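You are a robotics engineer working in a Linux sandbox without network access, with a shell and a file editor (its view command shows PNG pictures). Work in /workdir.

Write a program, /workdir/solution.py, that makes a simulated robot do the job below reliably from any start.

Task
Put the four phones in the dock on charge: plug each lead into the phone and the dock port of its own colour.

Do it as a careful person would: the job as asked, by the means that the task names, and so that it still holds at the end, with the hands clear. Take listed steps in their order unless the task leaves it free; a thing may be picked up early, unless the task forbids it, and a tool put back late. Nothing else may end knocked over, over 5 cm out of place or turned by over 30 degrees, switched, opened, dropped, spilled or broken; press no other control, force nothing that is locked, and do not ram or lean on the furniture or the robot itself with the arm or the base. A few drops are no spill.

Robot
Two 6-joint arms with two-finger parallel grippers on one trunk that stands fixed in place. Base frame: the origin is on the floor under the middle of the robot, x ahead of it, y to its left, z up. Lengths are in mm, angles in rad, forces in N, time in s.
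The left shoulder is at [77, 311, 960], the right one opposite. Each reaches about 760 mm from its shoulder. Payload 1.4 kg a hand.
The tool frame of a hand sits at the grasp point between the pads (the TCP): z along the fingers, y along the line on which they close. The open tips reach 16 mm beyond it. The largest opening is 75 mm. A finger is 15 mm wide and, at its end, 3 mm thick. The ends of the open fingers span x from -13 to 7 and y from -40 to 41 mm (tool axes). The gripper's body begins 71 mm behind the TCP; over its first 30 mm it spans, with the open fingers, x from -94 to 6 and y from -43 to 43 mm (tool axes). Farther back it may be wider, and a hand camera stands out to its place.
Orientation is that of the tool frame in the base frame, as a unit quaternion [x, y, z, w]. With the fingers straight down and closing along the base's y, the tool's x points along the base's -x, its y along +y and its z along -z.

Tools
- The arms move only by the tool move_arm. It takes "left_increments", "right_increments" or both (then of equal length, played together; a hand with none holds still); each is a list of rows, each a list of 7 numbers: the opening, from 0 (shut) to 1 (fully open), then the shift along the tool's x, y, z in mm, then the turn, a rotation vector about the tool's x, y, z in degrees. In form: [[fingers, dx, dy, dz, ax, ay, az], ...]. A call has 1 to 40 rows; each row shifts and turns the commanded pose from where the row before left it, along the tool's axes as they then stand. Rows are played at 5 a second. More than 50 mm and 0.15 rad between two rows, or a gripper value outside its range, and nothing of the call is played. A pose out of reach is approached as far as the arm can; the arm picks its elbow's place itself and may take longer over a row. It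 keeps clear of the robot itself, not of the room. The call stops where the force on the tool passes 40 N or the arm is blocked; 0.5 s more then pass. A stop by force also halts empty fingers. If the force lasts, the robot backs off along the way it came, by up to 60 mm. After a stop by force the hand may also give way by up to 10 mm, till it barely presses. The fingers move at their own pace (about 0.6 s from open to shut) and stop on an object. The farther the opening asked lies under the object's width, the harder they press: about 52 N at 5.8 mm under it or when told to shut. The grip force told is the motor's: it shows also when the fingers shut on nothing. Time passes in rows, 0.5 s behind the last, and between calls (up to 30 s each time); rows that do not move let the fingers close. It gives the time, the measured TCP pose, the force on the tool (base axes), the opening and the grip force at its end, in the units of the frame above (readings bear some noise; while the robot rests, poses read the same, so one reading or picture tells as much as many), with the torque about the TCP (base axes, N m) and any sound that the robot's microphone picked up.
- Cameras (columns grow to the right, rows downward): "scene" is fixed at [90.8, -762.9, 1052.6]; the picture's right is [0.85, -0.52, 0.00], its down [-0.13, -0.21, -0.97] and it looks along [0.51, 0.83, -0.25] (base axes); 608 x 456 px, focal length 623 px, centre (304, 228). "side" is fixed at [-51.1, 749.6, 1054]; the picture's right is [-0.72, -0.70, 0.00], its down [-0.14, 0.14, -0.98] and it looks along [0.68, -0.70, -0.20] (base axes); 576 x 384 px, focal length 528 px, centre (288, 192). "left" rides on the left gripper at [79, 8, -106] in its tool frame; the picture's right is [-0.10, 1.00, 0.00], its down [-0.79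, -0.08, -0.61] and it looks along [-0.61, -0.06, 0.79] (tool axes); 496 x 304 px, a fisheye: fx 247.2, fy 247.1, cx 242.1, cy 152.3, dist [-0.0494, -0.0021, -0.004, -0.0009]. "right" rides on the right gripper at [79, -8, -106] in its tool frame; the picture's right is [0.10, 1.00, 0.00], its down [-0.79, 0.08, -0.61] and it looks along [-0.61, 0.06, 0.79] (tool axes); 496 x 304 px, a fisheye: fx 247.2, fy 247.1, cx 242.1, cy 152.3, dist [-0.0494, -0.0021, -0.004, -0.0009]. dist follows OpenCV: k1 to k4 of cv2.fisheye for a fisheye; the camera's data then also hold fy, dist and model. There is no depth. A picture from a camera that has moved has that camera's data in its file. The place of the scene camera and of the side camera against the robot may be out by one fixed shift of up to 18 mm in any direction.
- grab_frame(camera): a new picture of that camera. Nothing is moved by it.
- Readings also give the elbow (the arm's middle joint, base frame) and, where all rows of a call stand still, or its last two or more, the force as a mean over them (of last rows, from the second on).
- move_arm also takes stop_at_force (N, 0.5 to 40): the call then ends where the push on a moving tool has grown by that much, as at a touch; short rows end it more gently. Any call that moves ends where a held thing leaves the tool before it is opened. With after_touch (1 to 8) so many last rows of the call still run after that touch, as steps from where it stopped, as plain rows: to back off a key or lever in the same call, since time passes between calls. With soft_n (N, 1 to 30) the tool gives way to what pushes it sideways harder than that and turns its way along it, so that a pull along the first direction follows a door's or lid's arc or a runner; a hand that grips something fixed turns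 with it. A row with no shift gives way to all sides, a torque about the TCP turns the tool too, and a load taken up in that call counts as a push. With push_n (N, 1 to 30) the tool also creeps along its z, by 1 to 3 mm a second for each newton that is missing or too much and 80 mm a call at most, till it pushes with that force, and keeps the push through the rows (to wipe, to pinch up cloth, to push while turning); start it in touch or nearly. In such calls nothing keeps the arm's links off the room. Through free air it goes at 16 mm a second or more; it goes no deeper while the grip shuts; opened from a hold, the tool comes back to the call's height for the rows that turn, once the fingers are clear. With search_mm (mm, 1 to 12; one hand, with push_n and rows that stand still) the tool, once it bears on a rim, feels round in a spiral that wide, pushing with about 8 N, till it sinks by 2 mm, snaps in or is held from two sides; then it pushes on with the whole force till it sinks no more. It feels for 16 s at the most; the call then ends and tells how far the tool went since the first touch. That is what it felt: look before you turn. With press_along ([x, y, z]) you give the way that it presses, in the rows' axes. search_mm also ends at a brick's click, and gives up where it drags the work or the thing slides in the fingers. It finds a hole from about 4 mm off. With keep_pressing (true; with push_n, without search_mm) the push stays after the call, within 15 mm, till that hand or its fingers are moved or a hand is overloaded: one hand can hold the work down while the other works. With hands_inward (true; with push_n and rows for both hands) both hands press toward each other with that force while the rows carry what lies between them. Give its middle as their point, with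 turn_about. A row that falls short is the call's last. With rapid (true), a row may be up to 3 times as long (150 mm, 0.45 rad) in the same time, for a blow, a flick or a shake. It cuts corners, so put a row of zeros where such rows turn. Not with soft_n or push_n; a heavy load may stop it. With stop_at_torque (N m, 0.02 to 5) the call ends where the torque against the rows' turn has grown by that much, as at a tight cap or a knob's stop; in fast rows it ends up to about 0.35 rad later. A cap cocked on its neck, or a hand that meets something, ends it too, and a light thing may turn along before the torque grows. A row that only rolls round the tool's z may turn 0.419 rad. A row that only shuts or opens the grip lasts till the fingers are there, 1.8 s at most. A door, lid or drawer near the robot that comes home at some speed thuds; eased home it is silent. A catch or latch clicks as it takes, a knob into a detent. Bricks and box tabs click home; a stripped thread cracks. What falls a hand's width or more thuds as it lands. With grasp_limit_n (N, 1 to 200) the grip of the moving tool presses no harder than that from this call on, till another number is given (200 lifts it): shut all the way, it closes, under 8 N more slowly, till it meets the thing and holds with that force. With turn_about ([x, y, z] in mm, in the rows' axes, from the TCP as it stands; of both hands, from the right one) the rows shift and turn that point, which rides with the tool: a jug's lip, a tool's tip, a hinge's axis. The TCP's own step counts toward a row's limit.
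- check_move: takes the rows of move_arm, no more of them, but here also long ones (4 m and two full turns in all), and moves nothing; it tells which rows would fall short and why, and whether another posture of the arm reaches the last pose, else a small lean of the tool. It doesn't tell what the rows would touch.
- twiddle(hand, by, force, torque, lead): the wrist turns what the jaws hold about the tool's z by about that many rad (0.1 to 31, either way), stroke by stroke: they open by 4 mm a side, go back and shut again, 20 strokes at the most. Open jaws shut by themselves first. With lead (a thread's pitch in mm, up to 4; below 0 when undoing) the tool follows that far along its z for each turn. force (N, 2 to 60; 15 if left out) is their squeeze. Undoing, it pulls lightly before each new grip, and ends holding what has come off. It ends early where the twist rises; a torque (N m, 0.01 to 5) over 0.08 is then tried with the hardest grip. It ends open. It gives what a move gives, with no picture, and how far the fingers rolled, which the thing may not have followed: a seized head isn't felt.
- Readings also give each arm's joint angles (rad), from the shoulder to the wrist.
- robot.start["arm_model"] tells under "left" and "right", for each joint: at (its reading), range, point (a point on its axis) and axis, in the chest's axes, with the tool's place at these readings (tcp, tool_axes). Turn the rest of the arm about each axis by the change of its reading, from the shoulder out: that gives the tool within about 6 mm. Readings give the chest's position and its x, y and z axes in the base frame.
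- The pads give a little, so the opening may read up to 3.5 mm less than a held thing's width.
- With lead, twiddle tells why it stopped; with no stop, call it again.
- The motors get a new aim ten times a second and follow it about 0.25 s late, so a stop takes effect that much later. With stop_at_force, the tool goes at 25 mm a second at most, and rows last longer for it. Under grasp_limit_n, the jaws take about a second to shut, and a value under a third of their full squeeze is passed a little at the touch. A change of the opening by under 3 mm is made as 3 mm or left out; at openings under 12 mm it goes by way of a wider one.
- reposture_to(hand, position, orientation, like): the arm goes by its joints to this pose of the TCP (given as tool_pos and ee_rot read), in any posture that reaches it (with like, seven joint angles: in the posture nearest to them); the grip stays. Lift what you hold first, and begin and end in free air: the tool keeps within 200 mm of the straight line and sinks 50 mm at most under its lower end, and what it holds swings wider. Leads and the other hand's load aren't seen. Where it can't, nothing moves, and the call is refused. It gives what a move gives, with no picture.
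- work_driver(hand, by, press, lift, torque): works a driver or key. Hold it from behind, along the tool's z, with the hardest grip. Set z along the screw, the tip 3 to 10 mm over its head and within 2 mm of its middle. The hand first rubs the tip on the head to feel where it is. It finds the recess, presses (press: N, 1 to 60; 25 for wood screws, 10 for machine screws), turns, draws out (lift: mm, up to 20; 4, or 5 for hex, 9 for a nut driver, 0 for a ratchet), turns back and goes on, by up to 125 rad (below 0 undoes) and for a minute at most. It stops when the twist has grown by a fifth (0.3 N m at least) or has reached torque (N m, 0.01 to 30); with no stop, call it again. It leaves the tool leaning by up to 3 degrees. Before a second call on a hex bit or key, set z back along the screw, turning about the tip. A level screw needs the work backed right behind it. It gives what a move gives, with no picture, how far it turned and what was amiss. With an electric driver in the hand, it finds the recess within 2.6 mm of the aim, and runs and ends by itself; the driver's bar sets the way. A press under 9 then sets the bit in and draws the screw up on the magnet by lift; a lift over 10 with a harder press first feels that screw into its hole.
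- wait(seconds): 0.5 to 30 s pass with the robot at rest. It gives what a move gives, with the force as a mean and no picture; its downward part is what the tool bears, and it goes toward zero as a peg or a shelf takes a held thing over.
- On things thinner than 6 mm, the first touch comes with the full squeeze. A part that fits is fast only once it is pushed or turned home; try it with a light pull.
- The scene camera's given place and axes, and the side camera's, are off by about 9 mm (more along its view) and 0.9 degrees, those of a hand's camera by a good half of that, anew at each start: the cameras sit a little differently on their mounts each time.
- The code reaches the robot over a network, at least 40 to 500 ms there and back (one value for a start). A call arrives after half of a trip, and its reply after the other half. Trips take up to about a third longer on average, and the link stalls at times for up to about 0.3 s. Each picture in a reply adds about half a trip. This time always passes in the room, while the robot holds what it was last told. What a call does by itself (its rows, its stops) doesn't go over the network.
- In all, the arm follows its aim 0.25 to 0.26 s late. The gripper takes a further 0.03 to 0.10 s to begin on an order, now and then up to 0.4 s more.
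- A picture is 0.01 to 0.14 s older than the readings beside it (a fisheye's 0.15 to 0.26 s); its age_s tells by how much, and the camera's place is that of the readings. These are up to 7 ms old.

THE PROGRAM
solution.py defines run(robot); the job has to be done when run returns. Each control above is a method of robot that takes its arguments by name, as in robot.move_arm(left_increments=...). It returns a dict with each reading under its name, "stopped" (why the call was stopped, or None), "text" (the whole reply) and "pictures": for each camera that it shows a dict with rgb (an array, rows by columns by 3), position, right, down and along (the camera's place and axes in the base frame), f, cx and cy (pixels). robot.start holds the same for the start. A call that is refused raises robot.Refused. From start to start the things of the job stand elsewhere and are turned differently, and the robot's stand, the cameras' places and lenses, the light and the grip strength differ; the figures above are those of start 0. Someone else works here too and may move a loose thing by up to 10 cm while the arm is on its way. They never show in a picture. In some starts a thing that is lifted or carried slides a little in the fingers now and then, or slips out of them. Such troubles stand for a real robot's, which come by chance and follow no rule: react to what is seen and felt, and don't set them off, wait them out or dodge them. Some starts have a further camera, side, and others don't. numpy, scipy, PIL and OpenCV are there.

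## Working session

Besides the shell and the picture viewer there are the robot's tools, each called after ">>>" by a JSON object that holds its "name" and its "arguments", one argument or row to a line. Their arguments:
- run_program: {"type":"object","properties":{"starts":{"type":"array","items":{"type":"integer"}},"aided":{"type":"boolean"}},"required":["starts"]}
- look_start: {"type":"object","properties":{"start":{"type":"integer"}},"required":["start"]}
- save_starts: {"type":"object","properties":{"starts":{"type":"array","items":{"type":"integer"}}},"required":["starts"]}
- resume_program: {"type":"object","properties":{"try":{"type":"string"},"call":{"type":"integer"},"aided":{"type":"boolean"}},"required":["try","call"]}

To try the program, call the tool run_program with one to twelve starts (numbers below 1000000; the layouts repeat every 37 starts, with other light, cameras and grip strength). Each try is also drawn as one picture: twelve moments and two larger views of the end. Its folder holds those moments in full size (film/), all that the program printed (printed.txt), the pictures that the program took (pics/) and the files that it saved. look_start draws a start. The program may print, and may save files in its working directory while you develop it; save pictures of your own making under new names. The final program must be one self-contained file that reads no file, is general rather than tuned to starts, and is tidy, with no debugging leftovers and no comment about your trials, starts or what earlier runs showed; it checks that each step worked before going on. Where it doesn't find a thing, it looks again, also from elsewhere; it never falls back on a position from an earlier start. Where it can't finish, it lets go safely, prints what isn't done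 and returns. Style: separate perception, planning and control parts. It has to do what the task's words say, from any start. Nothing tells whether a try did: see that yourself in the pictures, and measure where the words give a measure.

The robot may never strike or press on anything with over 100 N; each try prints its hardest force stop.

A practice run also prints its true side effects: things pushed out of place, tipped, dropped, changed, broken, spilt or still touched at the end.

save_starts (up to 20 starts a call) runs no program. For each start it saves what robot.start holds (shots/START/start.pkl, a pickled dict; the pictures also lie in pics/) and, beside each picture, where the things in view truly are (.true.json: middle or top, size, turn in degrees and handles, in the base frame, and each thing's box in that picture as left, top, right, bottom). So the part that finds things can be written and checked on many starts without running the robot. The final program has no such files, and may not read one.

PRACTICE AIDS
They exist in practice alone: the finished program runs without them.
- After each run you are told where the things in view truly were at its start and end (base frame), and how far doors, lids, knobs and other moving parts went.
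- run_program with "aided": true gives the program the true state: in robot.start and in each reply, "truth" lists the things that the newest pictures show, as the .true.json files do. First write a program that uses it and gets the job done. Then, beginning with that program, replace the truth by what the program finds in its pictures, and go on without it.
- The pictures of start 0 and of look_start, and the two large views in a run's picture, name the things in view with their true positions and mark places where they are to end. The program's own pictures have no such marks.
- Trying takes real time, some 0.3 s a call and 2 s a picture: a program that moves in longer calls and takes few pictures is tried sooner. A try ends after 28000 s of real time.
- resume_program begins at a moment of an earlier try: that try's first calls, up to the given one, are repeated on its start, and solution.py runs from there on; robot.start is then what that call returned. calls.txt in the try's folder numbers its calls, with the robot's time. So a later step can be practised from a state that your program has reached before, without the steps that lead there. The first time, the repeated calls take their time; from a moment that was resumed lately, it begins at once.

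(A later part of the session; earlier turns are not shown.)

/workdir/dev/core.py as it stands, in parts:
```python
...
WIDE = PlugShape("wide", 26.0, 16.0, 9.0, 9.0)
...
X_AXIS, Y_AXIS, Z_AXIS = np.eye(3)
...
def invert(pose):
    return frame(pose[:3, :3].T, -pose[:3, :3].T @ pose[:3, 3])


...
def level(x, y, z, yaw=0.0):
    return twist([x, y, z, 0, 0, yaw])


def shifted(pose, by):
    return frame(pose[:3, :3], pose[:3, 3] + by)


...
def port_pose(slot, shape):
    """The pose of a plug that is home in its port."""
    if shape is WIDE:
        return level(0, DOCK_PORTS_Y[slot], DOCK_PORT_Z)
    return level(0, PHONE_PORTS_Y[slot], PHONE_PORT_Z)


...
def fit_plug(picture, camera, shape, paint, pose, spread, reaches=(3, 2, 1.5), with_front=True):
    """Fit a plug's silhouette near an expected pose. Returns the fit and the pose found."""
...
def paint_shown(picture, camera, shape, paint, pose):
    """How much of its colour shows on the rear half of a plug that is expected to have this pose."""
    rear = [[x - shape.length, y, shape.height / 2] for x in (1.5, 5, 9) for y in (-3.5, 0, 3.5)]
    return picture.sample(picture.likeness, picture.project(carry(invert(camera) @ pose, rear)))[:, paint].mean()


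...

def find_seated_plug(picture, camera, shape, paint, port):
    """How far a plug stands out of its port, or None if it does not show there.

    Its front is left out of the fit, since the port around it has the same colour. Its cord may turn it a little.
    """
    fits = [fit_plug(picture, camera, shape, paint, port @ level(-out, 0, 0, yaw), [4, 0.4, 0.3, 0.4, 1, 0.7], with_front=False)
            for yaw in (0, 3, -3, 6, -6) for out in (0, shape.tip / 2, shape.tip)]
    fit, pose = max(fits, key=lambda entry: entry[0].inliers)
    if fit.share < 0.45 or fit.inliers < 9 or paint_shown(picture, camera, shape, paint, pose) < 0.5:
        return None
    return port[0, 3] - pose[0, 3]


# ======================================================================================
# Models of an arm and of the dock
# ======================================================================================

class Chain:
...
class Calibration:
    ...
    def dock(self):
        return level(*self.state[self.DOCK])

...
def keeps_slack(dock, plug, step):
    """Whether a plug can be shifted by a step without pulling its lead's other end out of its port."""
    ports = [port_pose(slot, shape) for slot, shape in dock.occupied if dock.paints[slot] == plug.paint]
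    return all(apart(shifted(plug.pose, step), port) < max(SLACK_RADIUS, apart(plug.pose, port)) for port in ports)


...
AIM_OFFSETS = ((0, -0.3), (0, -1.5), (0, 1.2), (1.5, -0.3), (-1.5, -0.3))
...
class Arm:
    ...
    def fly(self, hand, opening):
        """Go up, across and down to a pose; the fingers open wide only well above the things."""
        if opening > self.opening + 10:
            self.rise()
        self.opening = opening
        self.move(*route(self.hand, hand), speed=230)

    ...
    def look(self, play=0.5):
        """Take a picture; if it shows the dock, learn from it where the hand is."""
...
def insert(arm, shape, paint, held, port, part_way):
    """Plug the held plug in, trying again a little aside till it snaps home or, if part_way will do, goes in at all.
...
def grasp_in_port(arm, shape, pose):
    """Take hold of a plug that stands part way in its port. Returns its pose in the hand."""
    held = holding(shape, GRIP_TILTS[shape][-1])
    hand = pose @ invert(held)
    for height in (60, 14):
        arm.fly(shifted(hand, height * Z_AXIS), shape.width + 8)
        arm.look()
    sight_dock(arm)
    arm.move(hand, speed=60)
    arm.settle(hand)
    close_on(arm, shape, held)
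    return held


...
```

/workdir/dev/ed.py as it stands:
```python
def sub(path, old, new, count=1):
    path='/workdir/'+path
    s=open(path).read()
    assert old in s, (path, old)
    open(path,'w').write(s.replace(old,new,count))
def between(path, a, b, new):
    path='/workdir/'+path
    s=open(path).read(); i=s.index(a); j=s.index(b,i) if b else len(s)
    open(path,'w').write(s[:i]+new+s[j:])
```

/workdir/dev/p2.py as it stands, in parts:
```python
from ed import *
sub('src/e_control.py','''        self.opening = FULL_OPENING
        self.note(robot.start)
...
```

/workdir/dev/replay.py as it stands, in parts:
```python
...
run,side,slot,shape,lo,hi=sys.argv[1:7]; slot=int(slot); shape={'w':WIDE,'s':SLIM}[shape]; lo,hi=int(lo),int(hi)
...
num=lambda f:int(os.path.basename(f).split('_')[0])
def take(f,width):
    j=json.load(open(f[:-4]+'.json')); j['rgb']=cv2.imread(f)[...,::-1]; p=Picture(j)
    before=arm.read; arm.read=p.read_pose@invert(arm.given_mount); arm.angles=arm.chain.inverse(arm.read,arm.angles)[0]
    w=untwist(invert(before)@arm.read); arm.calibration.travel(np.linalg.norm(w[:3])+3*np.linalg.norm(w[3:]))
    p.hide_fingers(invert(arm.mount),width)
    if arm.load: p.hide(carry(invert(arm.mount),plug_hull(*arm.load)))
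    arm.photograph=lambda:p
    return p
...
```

```bash
cd /workdir; cat > dev/ed_tmp.py <<'X'
import sys; sys.path.insert(0,'dev')
from ed import *
between('src/b_perception.py','def find_seated_plug',None,'''def find_seated_plug(picture, camera, shape, paint, port):
    """How far a plug stands out of its port, or None if it does not show there.

    Its front is left out of the fit, since the port around it has the same colour.
    Its cord may turn it a little; one that is turned much is half out at least.
    """
    for yaws, least in (((0, 3, -3, 6, -6), 0), ((9, -9, 12, -12, 15, -15), shape.tip / 2)):
        fits = [fit_plug(picture, camera, shape, paint, port @ level(-out, 0, 0, yaw), [4, 0.4, 0.3, 0.4, 1, 0.7], with_front=False)
                for yaw in yaws for out in (0, shape.tip / 2, shape.tip)]
        fit, pose = max(fits, key=lambda entry: entry[0].inliers)
        out = max(least, port[0, 3] - pose[0, 3])
        if fit.share >= 0.45 and fit.inliers >= 9 and out < shape.tip + 1.5 and paint_shown(picture, camera, shape, paint, pose) >= 0.5:
            return out
    return None


''')
sub('src/e_control.py','''        arm.fly(shifted(hand, height * Z_AXIS), shape.width + 8)''','''        arm.fly(shifted(hand, height * Z_AXIS), shape.width + 12)''')
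X
python3 dev/ed_tmp.py; bash dev/build.sh; python3 -m pyflakes dev/core.py 2>&1 | head; python3 -c "import sys; sys.path.insert(0,'dev'); import core"; awk 'length>135' dev/core.py | cut -c1-150; diff bak/core_100.py dev/core.py
```

```text
python3.13: No module named pyflakes
        if fit.share >= 0.45 and fit.inliers >= 9 and out < shape.tip + 1.5 and paint_shown(picture, camera, shape, paint, pose) >= 0.5:
15c15
< from collections import namedtuple
---
> from collections import Counter, namedtuple
56a57,60
> class Missing(Trouble):
>     """The fingers closed on nothing."""
> 
> 
655c659,660
<     Its front is left out of the fit, since the port around it has the same colour. Its cord may turn it a little.
---
>     Its front is left out of the fit, since the port around it has the same colour.
>     Its cord may turn it a little; one that is turned much is half out at least.
657,662c662,669
<     fits = [fit_plug(picture, camera, shape, paint, port @ level(-out, 0, 0, yaw), [4, 0.4, 0.3, 0.4, 1, 0.7], with_front=False)
<             for yaw in (0, 3, -3, 6, -6) for out in (0, shape.tip / 2, shape.tip)]
<     fit, pose = max(fits, key=lambda entry: entry[0].inliers)
<     if fit.share < 0.45 or fit.inliers < 9 or paint_shown(picture, camera, shape, paint, pose) < 0.5:
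<         return None
<     return port[0, 3] - pose[0, 3]
---
>     for yaws, least in (((0, 3, -3, 6, -6), 0), ((9, -9, 12, -12, 15, -15), shape.tip / 2)):
>         fits = [fit_plug(picture, camera, shape, paint, port @ level(-out, 0, 0, yaw), [4, 0.4, 0.3, 0.4, 1, 0.7], with_front=False)
>                 for yaw in yaws for out in (0, shape.tip / 2, shape.tip)]
>         fit, pose = max(fits, key=lambda entry: entry[0].inliers)
>         out = max(least, port[0, 3] - pose[0, 3])
>         if fit.share >= 0.45 and fit.inliers >= 9 and out < shape.tip + 1.5 and paint_shown(picture, camera, shape, paint, pose) >= 0.5:
>             return out
>     return None
833a841,842
> # Within this distance of the port that holds one end of a lead, the other end does not pull at it.
> SLACK_RADIUS = 190.0
1012c1021,1027
< def free_steps(plug, others, fussy):
---
> def keeps_slack(dock, plug, step):
>     """Whether a plug can be shifted by a step without pulling its lead's other end out of its port."""
>     ports = [port_pose(slot, shape) for slot, shape in dock.occupied if dock.paints[slot] == plug.paint]
>     return all(apart(shifted(plug.pose, step), port) < max(SLACK_RADIUS, apart(plug.pose, port)) for port in ports)
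> 
> 
> def free_steps(dock, plug, others, fussy):
1014c1029
<     lead's other end and, if fussy, not onto other leads."""
---
>     lead's other end, nor too far from it and, if fussy, not onto other leads."""
1020c1035
<         if np.all(np.linalg.norm((strands - covered)[..., :2], axis=-1) > 4) \
---
>         if keeps_slack(dock, plug, step) and np.all(np.linalg.norm((strands - covered)[..., :2], axis=-1) > 4) \
1034c1049
<     steps = [(step, SHOVE_HEIGHT) for step in shoves] + [(step, SLIDE_HEIGHT) for step in free_steps(plug, others, fussy)]
---
>     steps = [(step, SHOVE_HEIGHT) for step in shoves] + [(step, SLIDE_HEIGHT) for step in free_steps(arm.dock, plug, others, fussy)]
1054c1069
<     steps = [step for step in free_steps(plug, others, fussy) if unit(step) @ lying[:3, 0] < -0.65]
---
>     steps = [step for step in free_steps(arm.dock, plug, others, fussy) if unit(step) @ lying[:3, 0] < -0.65]
1597a1613,1614
>         if width < shape.height - 2:
>             raise Missing(f"the fingers missed the {shape.name} plug")
1698c1715
<     snaps home, then take the force off. Returns whether the tip went into the port."""
---
>     snaps home, then take the force off. Returns whether the tip seems to have gone into the port."""
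1746,1748c1763,1768
< def insert(arm, shape, paint, held, port):
<     """Plug the held plug in, trying again a little aside where it meets the rim."""
<     plain_view = arm.hand
---
> def insert(arm, shape, paint, held, port, part_way):
>     """Plug the held plug in, trying again a little aside till it snaps home or, if part_way will do, goes in at all.
> 
>     Only the snap is sure: a plug that slides in the fingers on the rim also seems to go in.
>     """
>     plain_view, snaps = arm.hand, arm.dock.snaps
1756c1776,1778
<             return
---
>             if part_way or arm.dock.snaps > snaps:
>                 return
>             arm.settle(before_port(aim, shape, 3) @ invert(now), tolerance=(2, 2, 2), tries=3)
1767c1789
<         arm.fly(shifted(hand, height * Z_AXIS), shape.width + 8)
---
>         arm.fly(shifted(hand, height * Z_AXIS), shape.width + 12)
1782a1805,1806
> # A plug that has not snapped home in so many takes may be left part way in, to be pushed home with a new grip.
> STRICT_INSERTIONS = 3
1805c1829
<         self.plugged = set()
---
>         self.plugged, self.insertions = set(), Counter()
1972c1996,1997
<             insert(arm, shape, self.dock.paints[slot], held, port)
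---
>             self.insertions[slot, shape] += 1
>             insert(arm, shape, self.dock.paints[slot], held, port, self.insertions[slot, shape] > STRICT_INSERTIONS)
2014,2015c2039,2043
<             self.push_home(slot, shape, out)
<             out = self.stand_out(slot, shape)
---
>             try:
>                 self.push_home(slot, shape, out)
>                 out = self.stand_out(slot, shape)
>             except Missing:
>                 out = None
```

```bash
cd /workdir; cat > dev/ed_tmp.py <<'X'
import sys; sys.path.insert(0,'dev')
from ed import *
sub('src/b_perception.py','''        if fit.share >= 0.45 and fit.inliers >= 9 and out < shape.tip + 1.5 and paint_shown(picture, camera, shape, paint, pose) >= 0.5:
''','''        shows = fit.share >= 0.45 and fit.inliers >= 9 and paint_shown(picture, camera, shape, paint, pose) >= 0.5
        if shows and out < shape.tip + 1.5:
''')
sub('src/e_control.py','''    plain_view, snaps = arm.hand, arm.dock.snaps
    for y, z in AIM_OFFSETS:
        aim = shifted(port, (0, y, z))
''','''    plain_view = arm.hand
    for y, z in AIM_OFFSETS:
        aim, snaps = shifted(port, (0, y, z)), arm.dock.snaps
''')
X
python3 dev/ed_tmp.py; bash dev/build.sh; cp dev/core.py solution.py; cp dev/core.py bak/core_102.py; rm -rf bak/src_102; cp -r src bak/src_102
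cat > dev/askew2.py <<'X'
import sys; src=open('/workdir/dev/replay.py').read().split("port=port_pose(slot,shape); held=None")[0]; exec(src)
port=port_pose(slot,shape)
for f in fs:
    if lo<=num(f)<=hi:
        take(f,75); p=arm.look(2.0)
        if not arm.sighting: continue
        camera=invert(arm.sighting.pose)
        if abs(camera[1,3]-port[1,3])>60 or camera[2,3]<150: continue
        print(num(f),find_seated_plug(p,camera,shape,dock.paints[slot],port))
dock.occupied={(2,WIDE)}
import collections
Pl=collections.namedtuple('Pl','pose paint')
pl=Pl(level(40,-290,4),dock.paints[2])
print([keeps_slack(dock,pl,np.array(s)) for s in ((0,-30,0),(-30,0,0),(-60,30,0))], keeps_slack(dock,Pl(pl.pose,dock.paints[3]),np.array((0,-30,0))))
X
python3 dev/askew2.py 100_start389 right 2 w 905 960; python3 dev/askew2.py 100_start373 left 0 w 510 560
```

```text
914 4.5
933 4.5
936 4.5
939 4.5
942 4.5
945 4.5
951 4.5
957 4.5
[False, True, True] True
523 0
526 None
530 4.5
538 None
[False, True, True] True
```

>>> {"name": "run_program", "arguments": {
  "starts": [373,389,393,395,396,397,398,399,400,401,402,403]
}}

```text
start 373: the program ran to its end; ended at 976 s after 725 calls; force stops 0; side effects: none; picture: runs/102_start373/film.png
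truly, at the start (base frame, mm): yellow lead middle [345.0, 436.0, 722.0]; wide yellow plug middle [424.0, 474.0, 724.0], turned -78.0 degrees; slim yellow plug middle [433.0, 433.0, 724.0], turned -78.0 degrees; purple lead middle [410.0, 351.0, 722.0]; wide purple plug middle [494.0, 377.0, 724.0], turned -86.0 degrees; slim purple plug middle [497.0, 336.0, 724.0], turned -86.0 degrees; green lead middle [414.0, -127.0, 722.0]; wide green plug middle [497.0, -98.0, 724.0], turned -85.0 degrees; slim green plug middle [502.0, -140.0, 724.0], turned -85.0 degrees; orange lead middle [282.0, -249.0, 722.0]; wide orange plug middle [346.0, -189.0, 724.0], turned -61.0 degrees; slim orange plug middle [367.0, -226.0, 724.0], turned -61.0 degrees; yellow phone middle [447.0, 245.0, 771.0], turned -93.0 degrees; orange phone middle [435.0, -1.0, 771.0], turned -93.0 degrees; purple phone middle [443.0, 163.0, 771.0], turned -93.0 degrees; green phone middle [439.0, 81.0, 771.0], turned -93.0 degrees
truly, at the end (base frame, mm): yellow lead middle [284.0, 268.0, 738.0]; wide yellow plug middle [367.0, 290.0, 742.0], turned -93.0 degrees; slim yellow plug middle [365.0, 249.0, 771.0], turned -93.0 degrees; purple lead middle [281.0, 185.0, 737.0]; wide purple plug middle [363.0, 208.0, 742.0], turned -93.0 degrees; slim purple plug middle [361.0, 167.0, 771.0], turned -92.0 degrees; green lead middle [280.0, 51.0, 743.0]; wide green plug middle [356.0, 44.0, 742.0], turned -93.0 degrees; slim green plug middle [358.0, 85.0, 771.0], turned -92.0 degrees; orange lead middle [274.0, -17.0, 741.0]; wide orange plug middle [352.0, -38.0, 742.0], turned -93.0 degrees; slim orange plug middle [354.0, 3.0, 771.0], turned -93.0 degrees; curing lamp key middle [595.0, 390.0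, 784.0], slid to -0.0 (shut 0.0, open 2.0); yellow phone middle [448.0, 245.0, 771.0], turned -93.0 degrees; ultraviolet curing lamp middle [595.0, 430.0, 752.0], turned -90.0 degrees; green circuit board middle [575.0, 280.0, 721.0], turned 85.0 degrees
truly, parts that move: curing lamp key slides from 0 (shut) to 2 (open) mm: -0 at the start, -0 to -0 on the way, -0 at the end

start 389: the program ran to its end; ended at 940 s after 627 calls; force stops 0; side effects: none; picture: runs/102_start389/film.png
truly, at the start (base frame, mm): yellow lead middle [524.0, 340.0, 722.0]; wide yellow plug middle [608.0, 365.0, 724.0], turned -88.0 degrees; slim yellow plug middle [610.0, 323.0, 724.0], turned -88.0 degrees; purple lead middle [417.0, 268.0, 722.0]; wide purple plug middle [502.0, 289.0, 724.0], turned -90.0 degrees; slim purple plug middle [502.0, 247.0, 724.0], turned -90.0 degrees; green lead middle [503.0, -262.0, 722.0]; wide green plug middle [581.0, -222.0, 724.0], turned -77.0 degrees; slim green plug middle [591.0, -263.0, 724.0], turned -77.0 degrees; orange lead middle [407.0, -307.0, 722.0]; wide orange plug middle [493.0, -326.0, 724.0], turned -116.0 degrees; slim orange plug middle [475.0, -364.0, 724.0], turned -116.0 degrees; ultraviolet curing lamp plug middle [690.0, 558.0, 805.0], turned 0.0 degrees; ultraviolet curing lamp cord middle [686.0, 484.0, 732.0]; ultraviolet curing lamp middle [695.0, 330.0, 752.0], turned -90.0 degrees
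truly, at the end (base frame, mm): yellow lead middle [389.0, 158.0, 738.0]; wide yellow plug middle [473.0, 175.0, 742.0], turned -96.0 degrees; slim yellow plug middle [468.0, 135.0, 771.0], turned -96.0 degrees; purple lead middle [380.0, 77.0, 737.0]; wide purple plug middle [464.0, 94.0, 742.0], turned -96.0 degrees; slim purple plug middle [458.0, 55.0, 771.0], turned -97.0 degrees; green lead middle [370.0, -57.0, 742.0]; wide green plug middle [446.0, -69.0, 742.0], turned -97.0 degrees; slim green plug middle [449.0, -30.0, 771.0], turned -96.0 degrees; orange lead middle [361.0, -124.0, 740.0]; wide orange plug middle [437.0, -151.0, 742.0], turned -96.0 degrees; slim orange plug middle [441.0, -112.0, 771.0], turned -95.0 degrees; curing lamp key middle [695.0, 290.0, 784.0], slid to -0.0 (shut 0.0, open 2.0); ultraviolet curing lamp middle [695.0, 330.0, 752.0], turned -90.0 degrees; yellow phone middle [550.0, 126.0, 771.0], turned -96.0 degrees; green circuit board middle [675.0, 180.0, 721.0], turned 85.0 degrees
truly, parts that move: curing lamp key slides from 0 (shut) to 2 (open) mm: -0 at the start, -0 to -0 on the way, -0 at the end

start 393: the program ran to its end; ended at 1003 s after 743 calls; force stops 1, the hardest at 40 N; side effects: none; picture: runs/102_start393/film.png
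truly, at the start (base frame, mm): yellow lead middle [442.0, 329.0, 722.0]; wide yellow plug middle [527.0, 305.0, 724.0], turned -120.0 degrees; slim yellow plug middle [506.0, 269.0, 724.0], turned -119.0 degrees; purple lead middle [519.0, 229.0, 722.0]; wide purple plug middle [606.0, 247.0, 724.0], turned -91.0 degrees; slim purple plug middle [604.0, 205.0, 724.0], turned -92.0 degrees; green lead middle [629.0, -276.0, 722.0]; wide green plug middle [706.0, -234.0, 724.0], turned -76.0 degrees; slim green plug middle [717.0, -275.0, 724.0], turned -76.0 degrees; orange lead middle [492.0, -351.0, 722.0]; wide orange plug middle [580.0, -360.0, 724.0], turned -110.0 degrees; slim orange plug middle [566.0, -400.0, 724.0], turned -110.0 degrees; orange phone middle [542.0, -146.0, 771.0], turned -89.0 degrees; green phone middle [541.0, -64.0, 771.0], turned -89.0 degrees; charging dock middle [544.0, -22.0, 748.0], turned -89.0 degrees; purple phone middle [540.0, 18.0, 771.0], turned -89.0 degrees
truly, at the end (base frame, mm): yellow lead middle [377.0, 114.0, 735.0]; wide yellow plug middle [457.0, 141.0, 742.0], turned -89.0 degrees; slim yellow plug middle [457.0, 101.0, 771.0], turned -89.0 degrees; purple lead middle [376.0, 33.0, 736.0]; wide purple plug middle [458.0, 59.0, 742.0], turned -89.0 degrees; slim purple plug middle [456.0, 17.0, 771.0], turned -89.0 degrees; green lead middle [385.0, -103.0, 742.0]; wide green plug middle [460.0, -105.0, 742.0], turned -90.0 degrees; slim green plug middle [459.0, -65.0, 771.0], turned -89.0 degrees; orange lead middle [382.0, -170.0, 742.0]; wide orange plug middle [461.0, -187.0, 742.0], turned -90.0 degrees; slim orange plug middle [460.0, -147.0, 771.0], turned -89.0 degrees; orange phone middle [543.0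, -146.0, 771.0], turned -89.0 degrees; ultraviolet curing lamp middle [695.0, 280.0, 752.0], turned -90.0 degrees; curing lamp key middle [695.0, 240.0, 784.0], slid to -0.0 (shut 0.0, open 2.0); yellow phone middle [539.0, 101.0, 771.0], turned -89.0 degrees
truly, parts that move: curing lamp key slides from 0 (shut) to 2 (open) mm: -0 at the start, -0 to -0 on the way, -0 at the end; new phone battery pull tab turns from -9 (shut) to 180 (open) degrees: -9 at the start, -9 to -9 on the way, -9 at the end; brackets drawer slides from 0 (shut) to 105 (open) mm: 0 at the start, 0 to 0 on the way, 0 at the end; scrap drawer slides from 0 (shut) to 105 (open) mm: 0 at the start, 0 to 0 on the way, 0 at the end

start 395: the program ran to its end; ended at 1138 s after 679 calls; force stops 0; side effects: none; picture: runs/102_start395/film.png
truly, at the start (base frame, mm): yellow lead middle [485.0, 538.0, 722.0]; wide yellow plug middle [573.0, 536.0, 724.0], turned -105.0 degrees; slim yellow plug middle [562.0, 495.0, 724.0], turned -105.0 degrees; purple lead middle [513.0, 440.0, 722.0]; wide purple plug middle [601.0, 448.0, 724.0], turned -98.0 degrees; slim purple plug middle [595.0, 407.0, 724.0], turned -98.0 degrees; green lead middle [481.0, -90.0, 722.0]; wide green plug middle [568.0, -72.0, 724.0], turned -92.0 degrees; slim green plug middle [567.0, -114.0, 724.0], turned -92.0 degrees; orange lead middle [420.0, -141.0, 722.0]; wide orange plug middle [506.0, -159.0, 724.0], turned -115.0 degrees; slim orange plug middle [489.0, -197.0, 724.0], turned -115.0 degrees; yellow phone middle [599.0, 286.0, 771.0], turned -89.0 degrees; purple phone middle [601.0, 204.0, 771.0], turned -89.0 degrees; green phone middle [603.0, 122.0, 771.0], turned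 -89.0 degrees; charging dock middle [605.0, 163.0, 748.0], turned -89.0 degrees
truly, at the end (base frame, mm): yellow lead middle [436.0, 296.0, 738.0]; wide yellow plug middle [516.0, 325.0, 742.0], turned -89.0 degrees; slim yellow plug middle [517.0, 283.0, 771.0], turned -88.0 degrees; purple lead middle [438.0, 214.0, 737.0]; wide purple plug middle [518.0, 243.0, 742.0], turned -89.0 degrees; slim purple plug middle [519.0, 202.0, 771.0], turned -88.0 degrees; green lead middle [444.0, 93.0, 742.0]; wide green plug middle [522.0, 79.0, 742.0], turned -89.0 degrees; slim green plug middle [522.0, 120.0, 771.0], turned -88.0 degrees; orange lead middle [446.0, 13.0, 742.0]; wide orange plug middle [525.0, -3.0, 742.0], turned -89.0 degrees; slim orange plug middle [524.0, 39.0, 771.0], turned -88.0 degrees; yellow phone middle [600.0, 286.0, 771.0], turned -89.0 degrees; curing lamp key middle [745.0, 440.0, 784.0], slid to -0.0 (shut 0.0, open 2.0); ultraviolet curing lamp middle [745.0, 480.0, 752.0], turned -90.0 degrees; teal phone middle [765.0, -340.0, 724.0], turned 86.0 degrees
truly, parts that move: curing lamp key slides from 0 (shut) to 2 (open) mm: -0 at the start, -0 to -0 on the way, -0 at the end

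start 396: the program ran to its end; ended at 1106 s after 717 calls; force stops 0; side effects: none; picture: runs/102_start396/film.png
truly, at the start (base frame, mm): yellow lead middle [420.0, 430.0, 723.0]; wide yellow plug middle [483.0, 488.0, 724.0], turned -60.0 degrees; slim yellow plug middle [506.0, 455.0, 724.0], turned -64.0 degrees; purple lead middle [413.0, 377.0, 723.0]; wide purple plug middle [500.0, 385.0, 725.0], turned -101.0 degrees; slim purple plug middle [496.0, 342.0, 724.0], turned -99.0 degrees; green lead middle [518.0, -147.0, 722.0]; wide green plug middle [600.0, -112.0, 724.0], turned -81.0 degrees; slim green plug middle [604.0, -153.0, 724.0], turned -81.0 degrees; orange lead middle [416.0, -214.0, 722.0]; wide orange plug middle [499.0, -211.0, 724.0], turned -103.0 degrees; slim orange plug middle [503.0, -229.0, 724.0], turned -89.0 degrees; yellow phone middle [530.0, 230.0, 771.0], turned -95.0 degrees; purple phone middle [523.0, 148.0, 771.0], turned -95.0 degrees; green phone middle [516.0, 66.0, 771.0], turned -95.0 degrees; charging dock middle [522.0, 107.0, 748.0], turned -95.0 degrees
truly, at the end (base frame, mm): yellow lead middle [374.0, 245.0, 733.0]; wide yellow plug middle [452.0, 278.0, 742.0], turned -95.0 degrees; slim yellow plug middle [449.0, 237.0, 771.0], turned -95.0 degrees; purple lead middle [382.0, 219.0, 757.0]; wide purple plug middle [445.0, 196.0, 742.0], turned -95.0 degrees; slim purple plug middle [441.0, 157.0, 771.0], turned -96.0 degrees; green lead middle [355.0, 49.0, 739.0]; wide green plug middle [431.0, 32.0, 742.0], turned -95.0 degrees; slim green plug middle [434.0, 73.0, 771.0], turned -95.0 degrees; orange lead middle [349.0, -23.0, 737.0]; wide orange plug middle [424.0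, -49.0, 742.0], turned -95.0 degrees; slim orange plug middle [428.0, -9.0, 771.0], turned -95.0 degrees; yellow phone middle [531.0, 230.0, 771.0], turned -95.0 degrees; curing lamp key middle [695.0, 390.0, 784.0], slid to -0.0 (shut 0.0, open 2.0); ultraviolet curing lamp middle [695.0, 430.0, 752.0], turned -90.0 degrees; green circuit board middle [675.0, 280.0, 721.0], turned 85.0 degrees
truly, parts that move: curing lamp key slides from 0 (shut) to 2 (open) mm: -0 at the start, -0 to -0 on the way, -0 at the end

start 397: the program ran to its end; ended at 899 s after 592 calls; force stops 0; side effects: none; picture: runs/102_start397/film.png
truly, at the start (base frame, mm): yellow lead middle [280.0, 337.0, 722.0]; wide yellow plug middle [368.0, 343.0, 724.0], turned -100.0 degrees; slim yellow plug middle [360.0, 301.0, 724.0], turned -100.0 degrees; purple lead middle [427.0, 273.0, 722.0]; wide purple plug middle [509.0, 306.0, 724.0], turned -82.0 degrees; slim purple plug middle [515.0, 265.0, 724.0], turned -82.0 degrees; green lead middle [323.0, -223.0, 722.0]; wide green plug middle [411.0, -225.0, 724.0], turned -105.0 degrees; slim green plug middle [400.0, -266.0, 724.0], turned -105.0 degrees; orange lead middle [379.0, -342.0, 722.0]; wide orange plug middle [464.0, -319.0, 724.0], turned -88.0 degrees; slim orange plug middle [466.0, -360.0, 724.0], turned -88.0 degrees; yellow phone middle [463.0, 142.0, 771.0], turned -90.0 degrees; orange phone middle [463.0, -104.0, 771.0], turned -90.0 degrees; purple phone middle [463.0, 60.0, 771.0], turned -90.0 degrees; green phone middle [463.0, -22.0, 771.0], turned -90.0 degrees
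truly, at the end (base frame, mm): yellow lead middle [299.0, 157.0, 739.0]; wide yellow plug middle [381.0, 183.0, 742.0], turned -90.0 degrees; slim yellow plug middle [381.0, 142.0, 771.0], turned -90.0 degrees; purple lead middle [300.0, 75.0, 739.0]; wide purple plug middle [381.0, 101.0, 742.0], turned -90.0 degrees; slim purple plug middle [381.0, 60.0, 771.0], turned -90.0 degrees; green lead middle [303.0, -47.0, 742.0]; wide green plug middle [381.0, -64.0, 742.0], turned -90.0 degrees; slim green plug middle [381.0, -24.0, 771.0], turned -90.0 degrees; orange lead middle [303.0, -128.0, 742.0]; wide orange plug middle [381.0, -146.0, 742.0], turned -90.0 degrees; slim orange plug middle [382.0, -105.0, 771.0], turned -90.0 degrees; curing lamp key middle [595.0, 290.0, 784.0], slid to -0.0 (shut 0.0, open 2.0); ultraviolet curing lamp middle [595.0, 330.0, 752.0], turned -90.0 degrees; yellow phone middle [464.0, 142.0, 771.0], turned -90.0 degrees; orange phone middle [464.0, -105.0, 771.0], turned -90.0 degrees
truly, parts that move: curing lamp key slides from 0 (shut) to 2 (open) mm: -0 at the start, -0 to -0 on the way, -0 at the end

start 398: the program ran to its end; ended at 964 s after 612 calls; force stops 0; side effects: none; picture: runs/102_start398/film.png
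truly, at the start (base frame, mm): yellow lead middle [320.0, 437.0, 723.0]; wide yellow plug middle [408.0, 446.0, 724.0], turned -98.0 degrees; slim yellow plug middle [402.0, 404.0, 725.0], turned -98.0 degrees; purple lead middle [413.0, 392.0, 722.0]; wide purple plug middle [500.0, 400.0, 724.0], turned -99.0 degrees; slim purple plug middle [494.0, 359.0, 724.0], turned -99.0 degrees; green lead middle [371.0, -162.0, 722.0]; wide green plug middle [452.0, -128.0, 724.0], turned -81.0 degrees; slim green plug middle [459.0, -169.0, 724.0], turned -81.0 degrees; orange lead middle [392.0, -263.0, 722.0]; wide orange plug middle [474.0, -230.0, 724.0], turned -82.0 degrees; slim orange plug middle [480.0, -271.0, 724.0], turned -82.0 degrees; yellow phone middle [447.0, 231.0, 771.0], turned -89.0 degrees; purple phone middle [448.0, 149.0, 771.0], turned -89.0 degrees; green phone middle [449.0, 67.0, 771.0], turned -89.0 degrees; charging dock middle [452.0, 108.0, 748.0], turned -89.0 degrees
truly, at the end (base frame, mm): yellow lead middle [283.0, 245.0, 741.0]; wide yellow plug middle [365.0, 271.0, 742.0], turned -89.0 degrees; slim yellow plug middle [365.0, 230.0, 771.0], turned -89.0 degrees; purple lead middle [285.0, 163.0, 737.0]; wide purple plug middle [366.0, 189.0, 742.0], turned -89.0 degrees; slim purple plug middle [366.0, 149.0, 771.0], turned -89.0 degrees; green lead middle [289.0, 40.0, 742.0]; wide green plug middle [368.0, 25.0, 742.0], turned -90.0 degrees; slim green plug middle [367.0, 66.0, 771.0], turned -89.0 degrees; orange lead middle [290.0, -45.0, 742.0]; wide orange plug middle [369.0, -57.0, 742.0], turned -89.0 degrees; slim orange plug middle [368.0, -17.0, 771.0], turned -89.0 degrees; yellow phone middle [448.0, 231.0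, 771.0], turned -89.0 degrees; curing lamp key middle [595.0, 390.0, 784.0], slid to -0.0 (shut 0.0, open 2.0); ultraviolet curing lamp middle [595.0, 430.0, 752.0], turned -90.0 degrees; microfibre cloth middle [596.0, -227.0, 723.0], its own corners [[665.0, -294.0, 723.0], [661.0, -164.0, 725.0], [531.0, -163.0, 723.0], [535.0, -292.0, 723.0]], 100% lying open
truly, parts that move: curing lamp key slides from 0 (shut) to 2 (open) mm: -0 at the start, -0 to -0 on the way, -0 at the end

start 399: the program ran to its end; ended at 1144 s after 761 calls; force stops 0; side effects: none; picture: runs/102_start399/film.png
truly, at the start (base frame, mm): yellow lead middle [379.0, 390.0, 722.0]; wide yellow plug middle [466.0, 406.0, 724.0], turned -94.0 degrees; slim yellow plug middle [463.0, 364.0, 724.0], turned -94.0 degrees; purple lead middle [432.0, 286.0, 722.0]; wide purple plug middle [516.0, 313.0, 724.0], turned -86.0 degrees; slim purple plug middle [519.0, 271.0, 724.0], turned -86.0 degrees; green lead middle [351.0, -195.0, 722.0]; wide green plug middle [436.0, -171.0, 724.0], turned -88.0 degrees; slim green plug middle [438.0, -213.0, 724.0], turned -88.0 degrees; orange lead middle [309.0, -321.0, 722.0]; wide orange plug middle [389.0, -286.0, 724.0], turned -80.0 degrees; slim orange plug middle [397.0, -327.0, 724.0], turned -80.0 degrees; yellow phone middle [422.0, 175.0, 771.0], turned -93.0 degrees; purple phone middle [418.0, 93.0, 771.0], turned -93.0 degrees; orange phone middle [410.0, -70.0, 771.0], turned -93.0 degrees; green phone middle [414.0, 11.0, 771.0], turned -93.0 degrees
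truly, at the end (base frame, mm): yellow lead middle [289.0, 200.0, 738.0]; wide yellow plug middle [372.0, 221.0, 742.0], turned -94.0 degrees; slim yellow plug middle [369.0, 180.0, 771.0], turned -94.0 degrees; purple lead middle [284.0, 119.0, 737.0]; wide purple plug middle [367.0, 139.0, 742.0], turned -94.0 degrees; slim purple plug middle [365.0, 99.0, 771.0], turned -93.0 degrees; green lead middle [279.0, -4.0, 741.0]; wide green plug middle [357.0, -25.0, 742.0], turned -94.0 degrees; slim green plug middle [359.0, 15.0, 771.0], turned -93.0 degrees; orange lead middle [275.0, -84.0, 741.0]; wide orange plug middle [351.0, -107.0, 742.0], turned -94.0 degrees; slim orange plug middle [354.0, -66.0, 771.0], turned -93.0 degrees; curing lamp key middle [595.0, 340.0, 784.0], slid to -0.0 (shut 0.0, open 2.0); ultraviolet curing lamp middle [595.0, 380.0, 752.0], turned -90.0 degrees; yellow phone middle [451.0, 174.0, 771.0], turned -94.0 degrees; green circuit board middle [575.0, 230.0, 721.0], turned 85.0 degrees
truly, parts that move: curing lamp key slides from 0 (shut) to 2 (open) mm: -0 at the start, -0 to -0 on the way, -0 at the end

start 400: the program ran to its end; ended at 852 s after 617 calls; force stops 0; side effects: none; picture: runs/102_start400/film.png
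truly, at the start (base frame, mm): yellow lead middle [442.0, 445.0, 722.0]; wide yellow plug middle [529.0, 436.0, 724.0], turned -110.0 degrees; slim yellow plug middle [515.0, 396.0, 724.0], turned -110.0 degrees; purple lead middle [403.0, 329.0, 722.0]; wide purple plug middle [489.0, 344.0, 724.0], turned -94.0 degrees; slim purple plug middle [487.0, 302.0, 724.0], turned -94.0 degrees; green lead middle [391.0, -181.0, 722.0]; wide green plug middle [475.0, -154.0, 724.0], turned -86.0 degrees; slim green plug middle [478.0, -196.0, 724.0], turned -86.0 degrees; orange lead middle [341.0, -285.0, 722.0]; wide orange plug middle [427.0, -265.0, 724.0], turned -91.0 degrees; slim orange plug middle [426.0, -307.0, 724.0], turned -91.0 degrees; yellow phone middle [470.0, 191.0, 771.0], turned -87.0 degrees; purple phone middle [475.0, 109.0, 771.0], turned -87.0 degrees; orange phone middle [483.0, -55.0, 771.0], turned -87.0 degrees; green phone middle [479.0, 27.0, 771.0], turned -87.0 degrees
truly, at the end (base frame, mm): yellow lead middle [308.0, 197.0, 735.0]; wide yellow plug middle [386.0, 227.0, 742.0], turned -87.0 degrees; slim yellow plug middle [389.0, 187.0, 771.0], turned -87.0 degrees; purple lead middle [312.0, 115.0, 735.0]; wide purple plug middle [391.0, 145.0, 742.0], turned -87.0 degrees; slim purple plug middle [393.0, 105.0, 771.0], turned -87.0 degrees; green lead middle [321.0, -4.0, 740.0]; wide green plug middle [400.0, -19.0, 742.0], turned -87.0 degrees; slim green plug middle [398.0, 21.0, 771.0], turned -87.0 degrees; orange lead middle [325.0, -87.0, 741.0]; wide orange plug middle [404.0, -101.0, 742.0], turned -87.0 degrees; slim orange plug middle [402.0, -61.0, 771.0], turned -87.0 degrees; yellow phone middle [471.0, 191.0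, 771.0], turned -87.0 degrees; curing lamp key middle [645.0, 340.0, 784.0], slid to -0.0 (shut 0.0, open 2.0); orange phone middle [484.0, -56.0, 771.0], turned -87.0 degrees; microfibre cloth middle [646.0, -277.0, 723.0], its own corners [[715.0, -344.0, 723.0], [711.0, -214.0, 725.0], [581.0, -213.0, 723.0], [585.0, -342.0, 723.0]], 100% lying open
truly, parts that move: curing lamp key slides from 0 (shut) to 2 (open) mm: -0 at the start, -0 to -0 on the way, -0 at the end

start 401: the program ran to its end; ended at 1110 s after 792 calls; force stops 0; side effects: none; picture: runs/102_start401/film.png
truly, at the start (base frame, mm): yellow lead middle [530.0, 440.0, 722.0]; wide yellow plug middle [594.0, 498.0, 724.0], turned -64.0 degrees; slim yellow plug middle [617.0, 463.0, 724.0], turned -61.0 degrees; purple lead middle [510.0, 407.0, 724.0]; wide purple plug middle [599.0, 414.0, 725.0], turned -99.0 degrees; slim purple plug middle [591.0, 373.0, 724.0], turned -99.0 degrees; green lead middle [471.0, -125.0, 722.0]; wide green plug middle [558.0, -111.0, 724.0], turned -95.0 degrees; slim green plug middle [555.0, -153.0, 724.0], turned -95.0 degrees; orange lead middle [503.0, -205.0, 722.0]; wide orange plug middle [591.0, -210.0, 724.0], turned -107.0 degrees; slim orange plug middle [579.0, -250.0, 724.0], turned -107.0 degrees; yellow phone middle [551.0, 242.0, 771.0], turned -88.0 degrees; purple phone middle [554.0, 160.0, 771.0], turned -88.0 degrees; green phone middle [556.0, 79.0, 771.0], turned -88.0 degrees; charging dock middle [558.0, 120.0, 748.0], turned -88.0 degrees
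truly, at the end (base frame, mm): yellow lead middle [388.0, 252.0, 738.0]; wide yellow plug middle [468.0, 281.0, 742.0], turned -88.0 degrees; slim yellow plug middle [470.0, 240.0, 771.0], turned -88.0 degrees; purple lead middle [389.0, 181.0, 738.0]; wide purple plug middle [470.0, 200.0, 742.0], turned -91.0 degrees; slim purple plug middle [471.0, 159.0, 771.0], turned -88.0 degrees; green lead middle [399.0, 38.0, 743.0]; wide green plug middle [476.0, 35.0, 742.0], turned -89.0 degrees; slim green plug middle [475.0, 77.0, 771.0], turned -88.0 degrees; orange lead middle [398.0, -29.0, 743.0]; wide orange plug middle [478.0, -47.0, 742.0], turned -88.0 degrees; slim orange plug middle [477.0, -7.0, 771.0], turned -88.0 degrees; yellow phone middle [552.0, 243.0, 771.0], turned -88.0 degrees; curing lamp key middle [695.0, 390.0, 784.0], slid to -0.0 (shut 0.0, open 2.0); ultraviolet curing lamp middle [695.0, 430.0, 752.0], turned -90.0 degrees; microfibre cloth middle [696.0, -227.0, 723.0], its own corners [[765.0, -294.0, 723.0], [761.0, -164.0, 725.0], [631.0, -162.0, 723.0], [635.0, -292.0, 723.0]], 100% lying open
truly, parts that move: curing lamp key slides from 0 (shut) to 2 (open) mm: -0 at the start, -0 to -0 on the way, -0 at the end
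Setback: the plug would not go in.
Setback: the plug has tipped in the fingers.

start 402: the program ran to its end; ended at 1085 s after 628 calls; force stops 0; side effects: none; picture: runs/102_start402/film.png
truly, at the start (base frame, mm): yellow lead middle [511.0, 428.0, 722.0]; wide yellow plug middle [596.0, 408.0, 724.0], turned -117.0 degrees; slim yellow plug middle [578.0, 370.0, 724.0], turned -117.0 degrees; purple lead middle [507.0, 308.0, 722.0]; wide purple plug middle [593.0, 328.0, 724.0], turned -91.0 degrees; slim purple plug middle [593.0, 286.0, 724.0], turned -91.0 degrees; green lead middle [440.0, -205.0, 722.0]; wide green plug middle [526.0, -183.0, 724.0], turned -89.0 degrees; slim green plug middle [526.0, -225.0, 724.0], turned -89.0 degrees; orange lead middle [491.0, -275.0, 722.0]; wide orange plug middle [578.0, -260.0, 724.0], turned -94.0 degrees; slim orange plug middle [575.0, -302.0, 724.0], turned -94.0 degrees; ultraviolet curing lamp plug middle [690.0, 608.0, 805.0], turned 0.0 degrees; ultraviolet curing lamp cord middle [686.0, 534.0, 732.0]
truly, at the end (base frame, mm): yellow lead middle [343.0, 192.0, 733.0]; wide yellow plug middle [420.0, 225.0, 742.0], turned -85.0 degrees; slim yellow plug middle [424.0, 185.0, 771.0], turned -84.0 degrees; purple lead middle [351.0, 110.0, 734.0]; wide purple plug middle [428.0, 143.0, 742.0], turned -84.0 degrees; slim purple plug middle [431.0, 104.0, 771.0], turned -84.0 degrees; green lead middle [366.0, -20.0, 741.0]; wide green plug middle [444.0, -20.0, 742.0], turned -85.0 degrees; slim green plug middle [440.0, 20.0, 771.0], turned -84.0 degrees; orange lead middle [372.0, -91.0, 741.0]; wide orange plug middle [452.0, -102.0, 742.0], turned -84.0 degrees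; slim orange plug middle [448.0, -61.0, 771.0], turned -84.0 degrees; yellow phone middle [506.0, 192.0, 771.0], turned -85.0 degrees; orange phone middle [530.0, -53.0, 771.0], turned -84.0 degrees; microfibre cloth middle [696.0, -277.0, 723.0], its own corners [[765.0, -344.0, 723.0], [761.0, -214.0, 725.0], [631.0, -213.0, 723.0], [635.0, -342.0, 723.0]], 100% lying open; curing lamp key middle [695.0, 340.0, 784.0], slid to -0.0 (shut 0.0, open 2.0)
truly, parts that move: curing lamp key slides from 0 (shut) to 2 (open) mm: -0 at the start, -0 to -0 on the way, -0 at the end

start 403: the program ran to its end; ended at 877 s after 628 calls; force stops 0; side effects: none; picture: runs/102_start403/film.png
truly, at the start (base frame, mm): yellow lead middle [552.0, 363.0, 722.0]; wide yellow plug middle [640.0, 365.0, 724.0], turned -102.0 degrees; slim yellow plug middle [631.0, 324.0, 724.0], turned -102.0 degrees; purple lead middle [489.0, 247.0, 722.0]; wide purple plug middle [572.0, 276.0, 724.0], turned -85.0 degrees; slim purple plug middle [576.0, 234.0, 724.0], turned -85.0 degrees; green lead middle [633.0, -230.0, 722.0]; wide green plug middle [717.0, -203.0, 724.0], turned -86.0 degrees; slim green plug middle [720.0, -245.0, 724.0], turned -86.0 degrees; orange lead middle [475.0, -300.0, 722.0]; wide orange plug middle [562.0, -312.0, 724.0], turned -112.0 degrees; slim orange plug middle [547.0, -351.0, 724.0], turned -112.0 degrees
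truly, at the end (base frame, mm): yellow lead middle [407.0, 141.0, 734.0]; wide yellow plug middle [486.0, 170.0, 742.0], turned -88.0 degrees; slim yellow plug middle [487.0, 130.0, 771.0], turned -89.0 degrees; purple lead middle [409.0, 61.0, 734.0]; wide purple plug middle [489.0, 88.0, 742.0], turned -88.0 degrees; slim purple plug middle [488.0, 48.0, 771.0], turned -89.0 degrees; green lead middle [416.0, -68.0, 740.0]; wide green plug middle [494.0, -76.0, 742.0], turned -89.0 degrees; slim green plug middle [492.0, -37.0, 771.0], turned -88.0 degrees; orange lead middle [418.0, -140.0, 740.0]; wide orange plug middle [496.0, -158.0, 742.0], turned -88.0 degrees; slim orange plug middle [495.0, -118.0, 771.0], turned -88.0 degrees; yellow phone middle [569.0, 132.0, 771.0], turned -89.0 degrees; orange phone middle [577.0, -115.0, 771.0], turned -88.0 degrees; curing lamp key middle [745.0, 290.0, 784.0], slid to -0.0 (shut 0.0, open 2.0); ultraviolet curing lamp middle [745.0, 330.0, 752.0], turned -90.0 degrees
truly, parts that move: curing lamp key slides from 0 (shut) to 2 (open) mm: -0 at the start, -0 to -0 on the way, -0 at the end
```

```bash
cd /workdir; cat dev/seat.py | head -30; python3 - <<'X'
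import cv2,glob,numpy as np,os
ims=[]
for s in [373,389,393,395,396,397,398,399,400,401,402,403]:
    fs=sorted([f for f in glob.glob(f'runs/102_start{s}/pics/*.png')],key=lambda f:int(os.path.basename(f).split('_')[0]))
    im=cv2.imread(fs[-1])[:230,40:456].copy(); cv2.putText(im,str(s),(3,16),0,.6,(0,0,255),2); ims.append(im)
cv2.imwrite('v/e102.png',np.vstack([np.hstack(ims[i:i+3]) for i in range(0,12,3)]))
X
cat runs/102_start*/printed.txt | sort | uniq -c
```

```text
"""seat.py FILE: lines 'start: 16 numbers (x y of wide,slim for yellow,purple,green,orange) | yellow phone x y'"""
import sys,numpy as np
from scipy.optimize import least_squares
Y=[164,123,82,41,-82,-41,-164,-123]; X=[-13,-11.5]*4
for l in open(sys.argv[1]):
    if not l.strip(): continue
    n,r=l.split(':'); a,b=r.split('|'); P=np.array(a.split(),float).reshape(8,2); ph=np.array(b.split(),float)
    def loc(v,Q):
        c,s=np.cos(v[2]),np.sin(v[2]); return (Q-v[:2])@np.array([[c,-s],[s,c]])
    f=least_squares(lambda v:(loc(v,P)-np.c_[X,Y]).ravel(),[*P.mean(0),0],loss='soft_l1',f_scale=0.5)
    R=loc(f.x,P)-np.c_[X,Y]
    print(n,'out',(-R[:,0]).round(1),'aside max',np.abs(R[:,1]).max().round(1),'phone x',loc(f.x,ph[None])[0].round(1))
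      1 Setback: the plug has tipped in the fingers.
      1 Setback: the plug would not go in.
```

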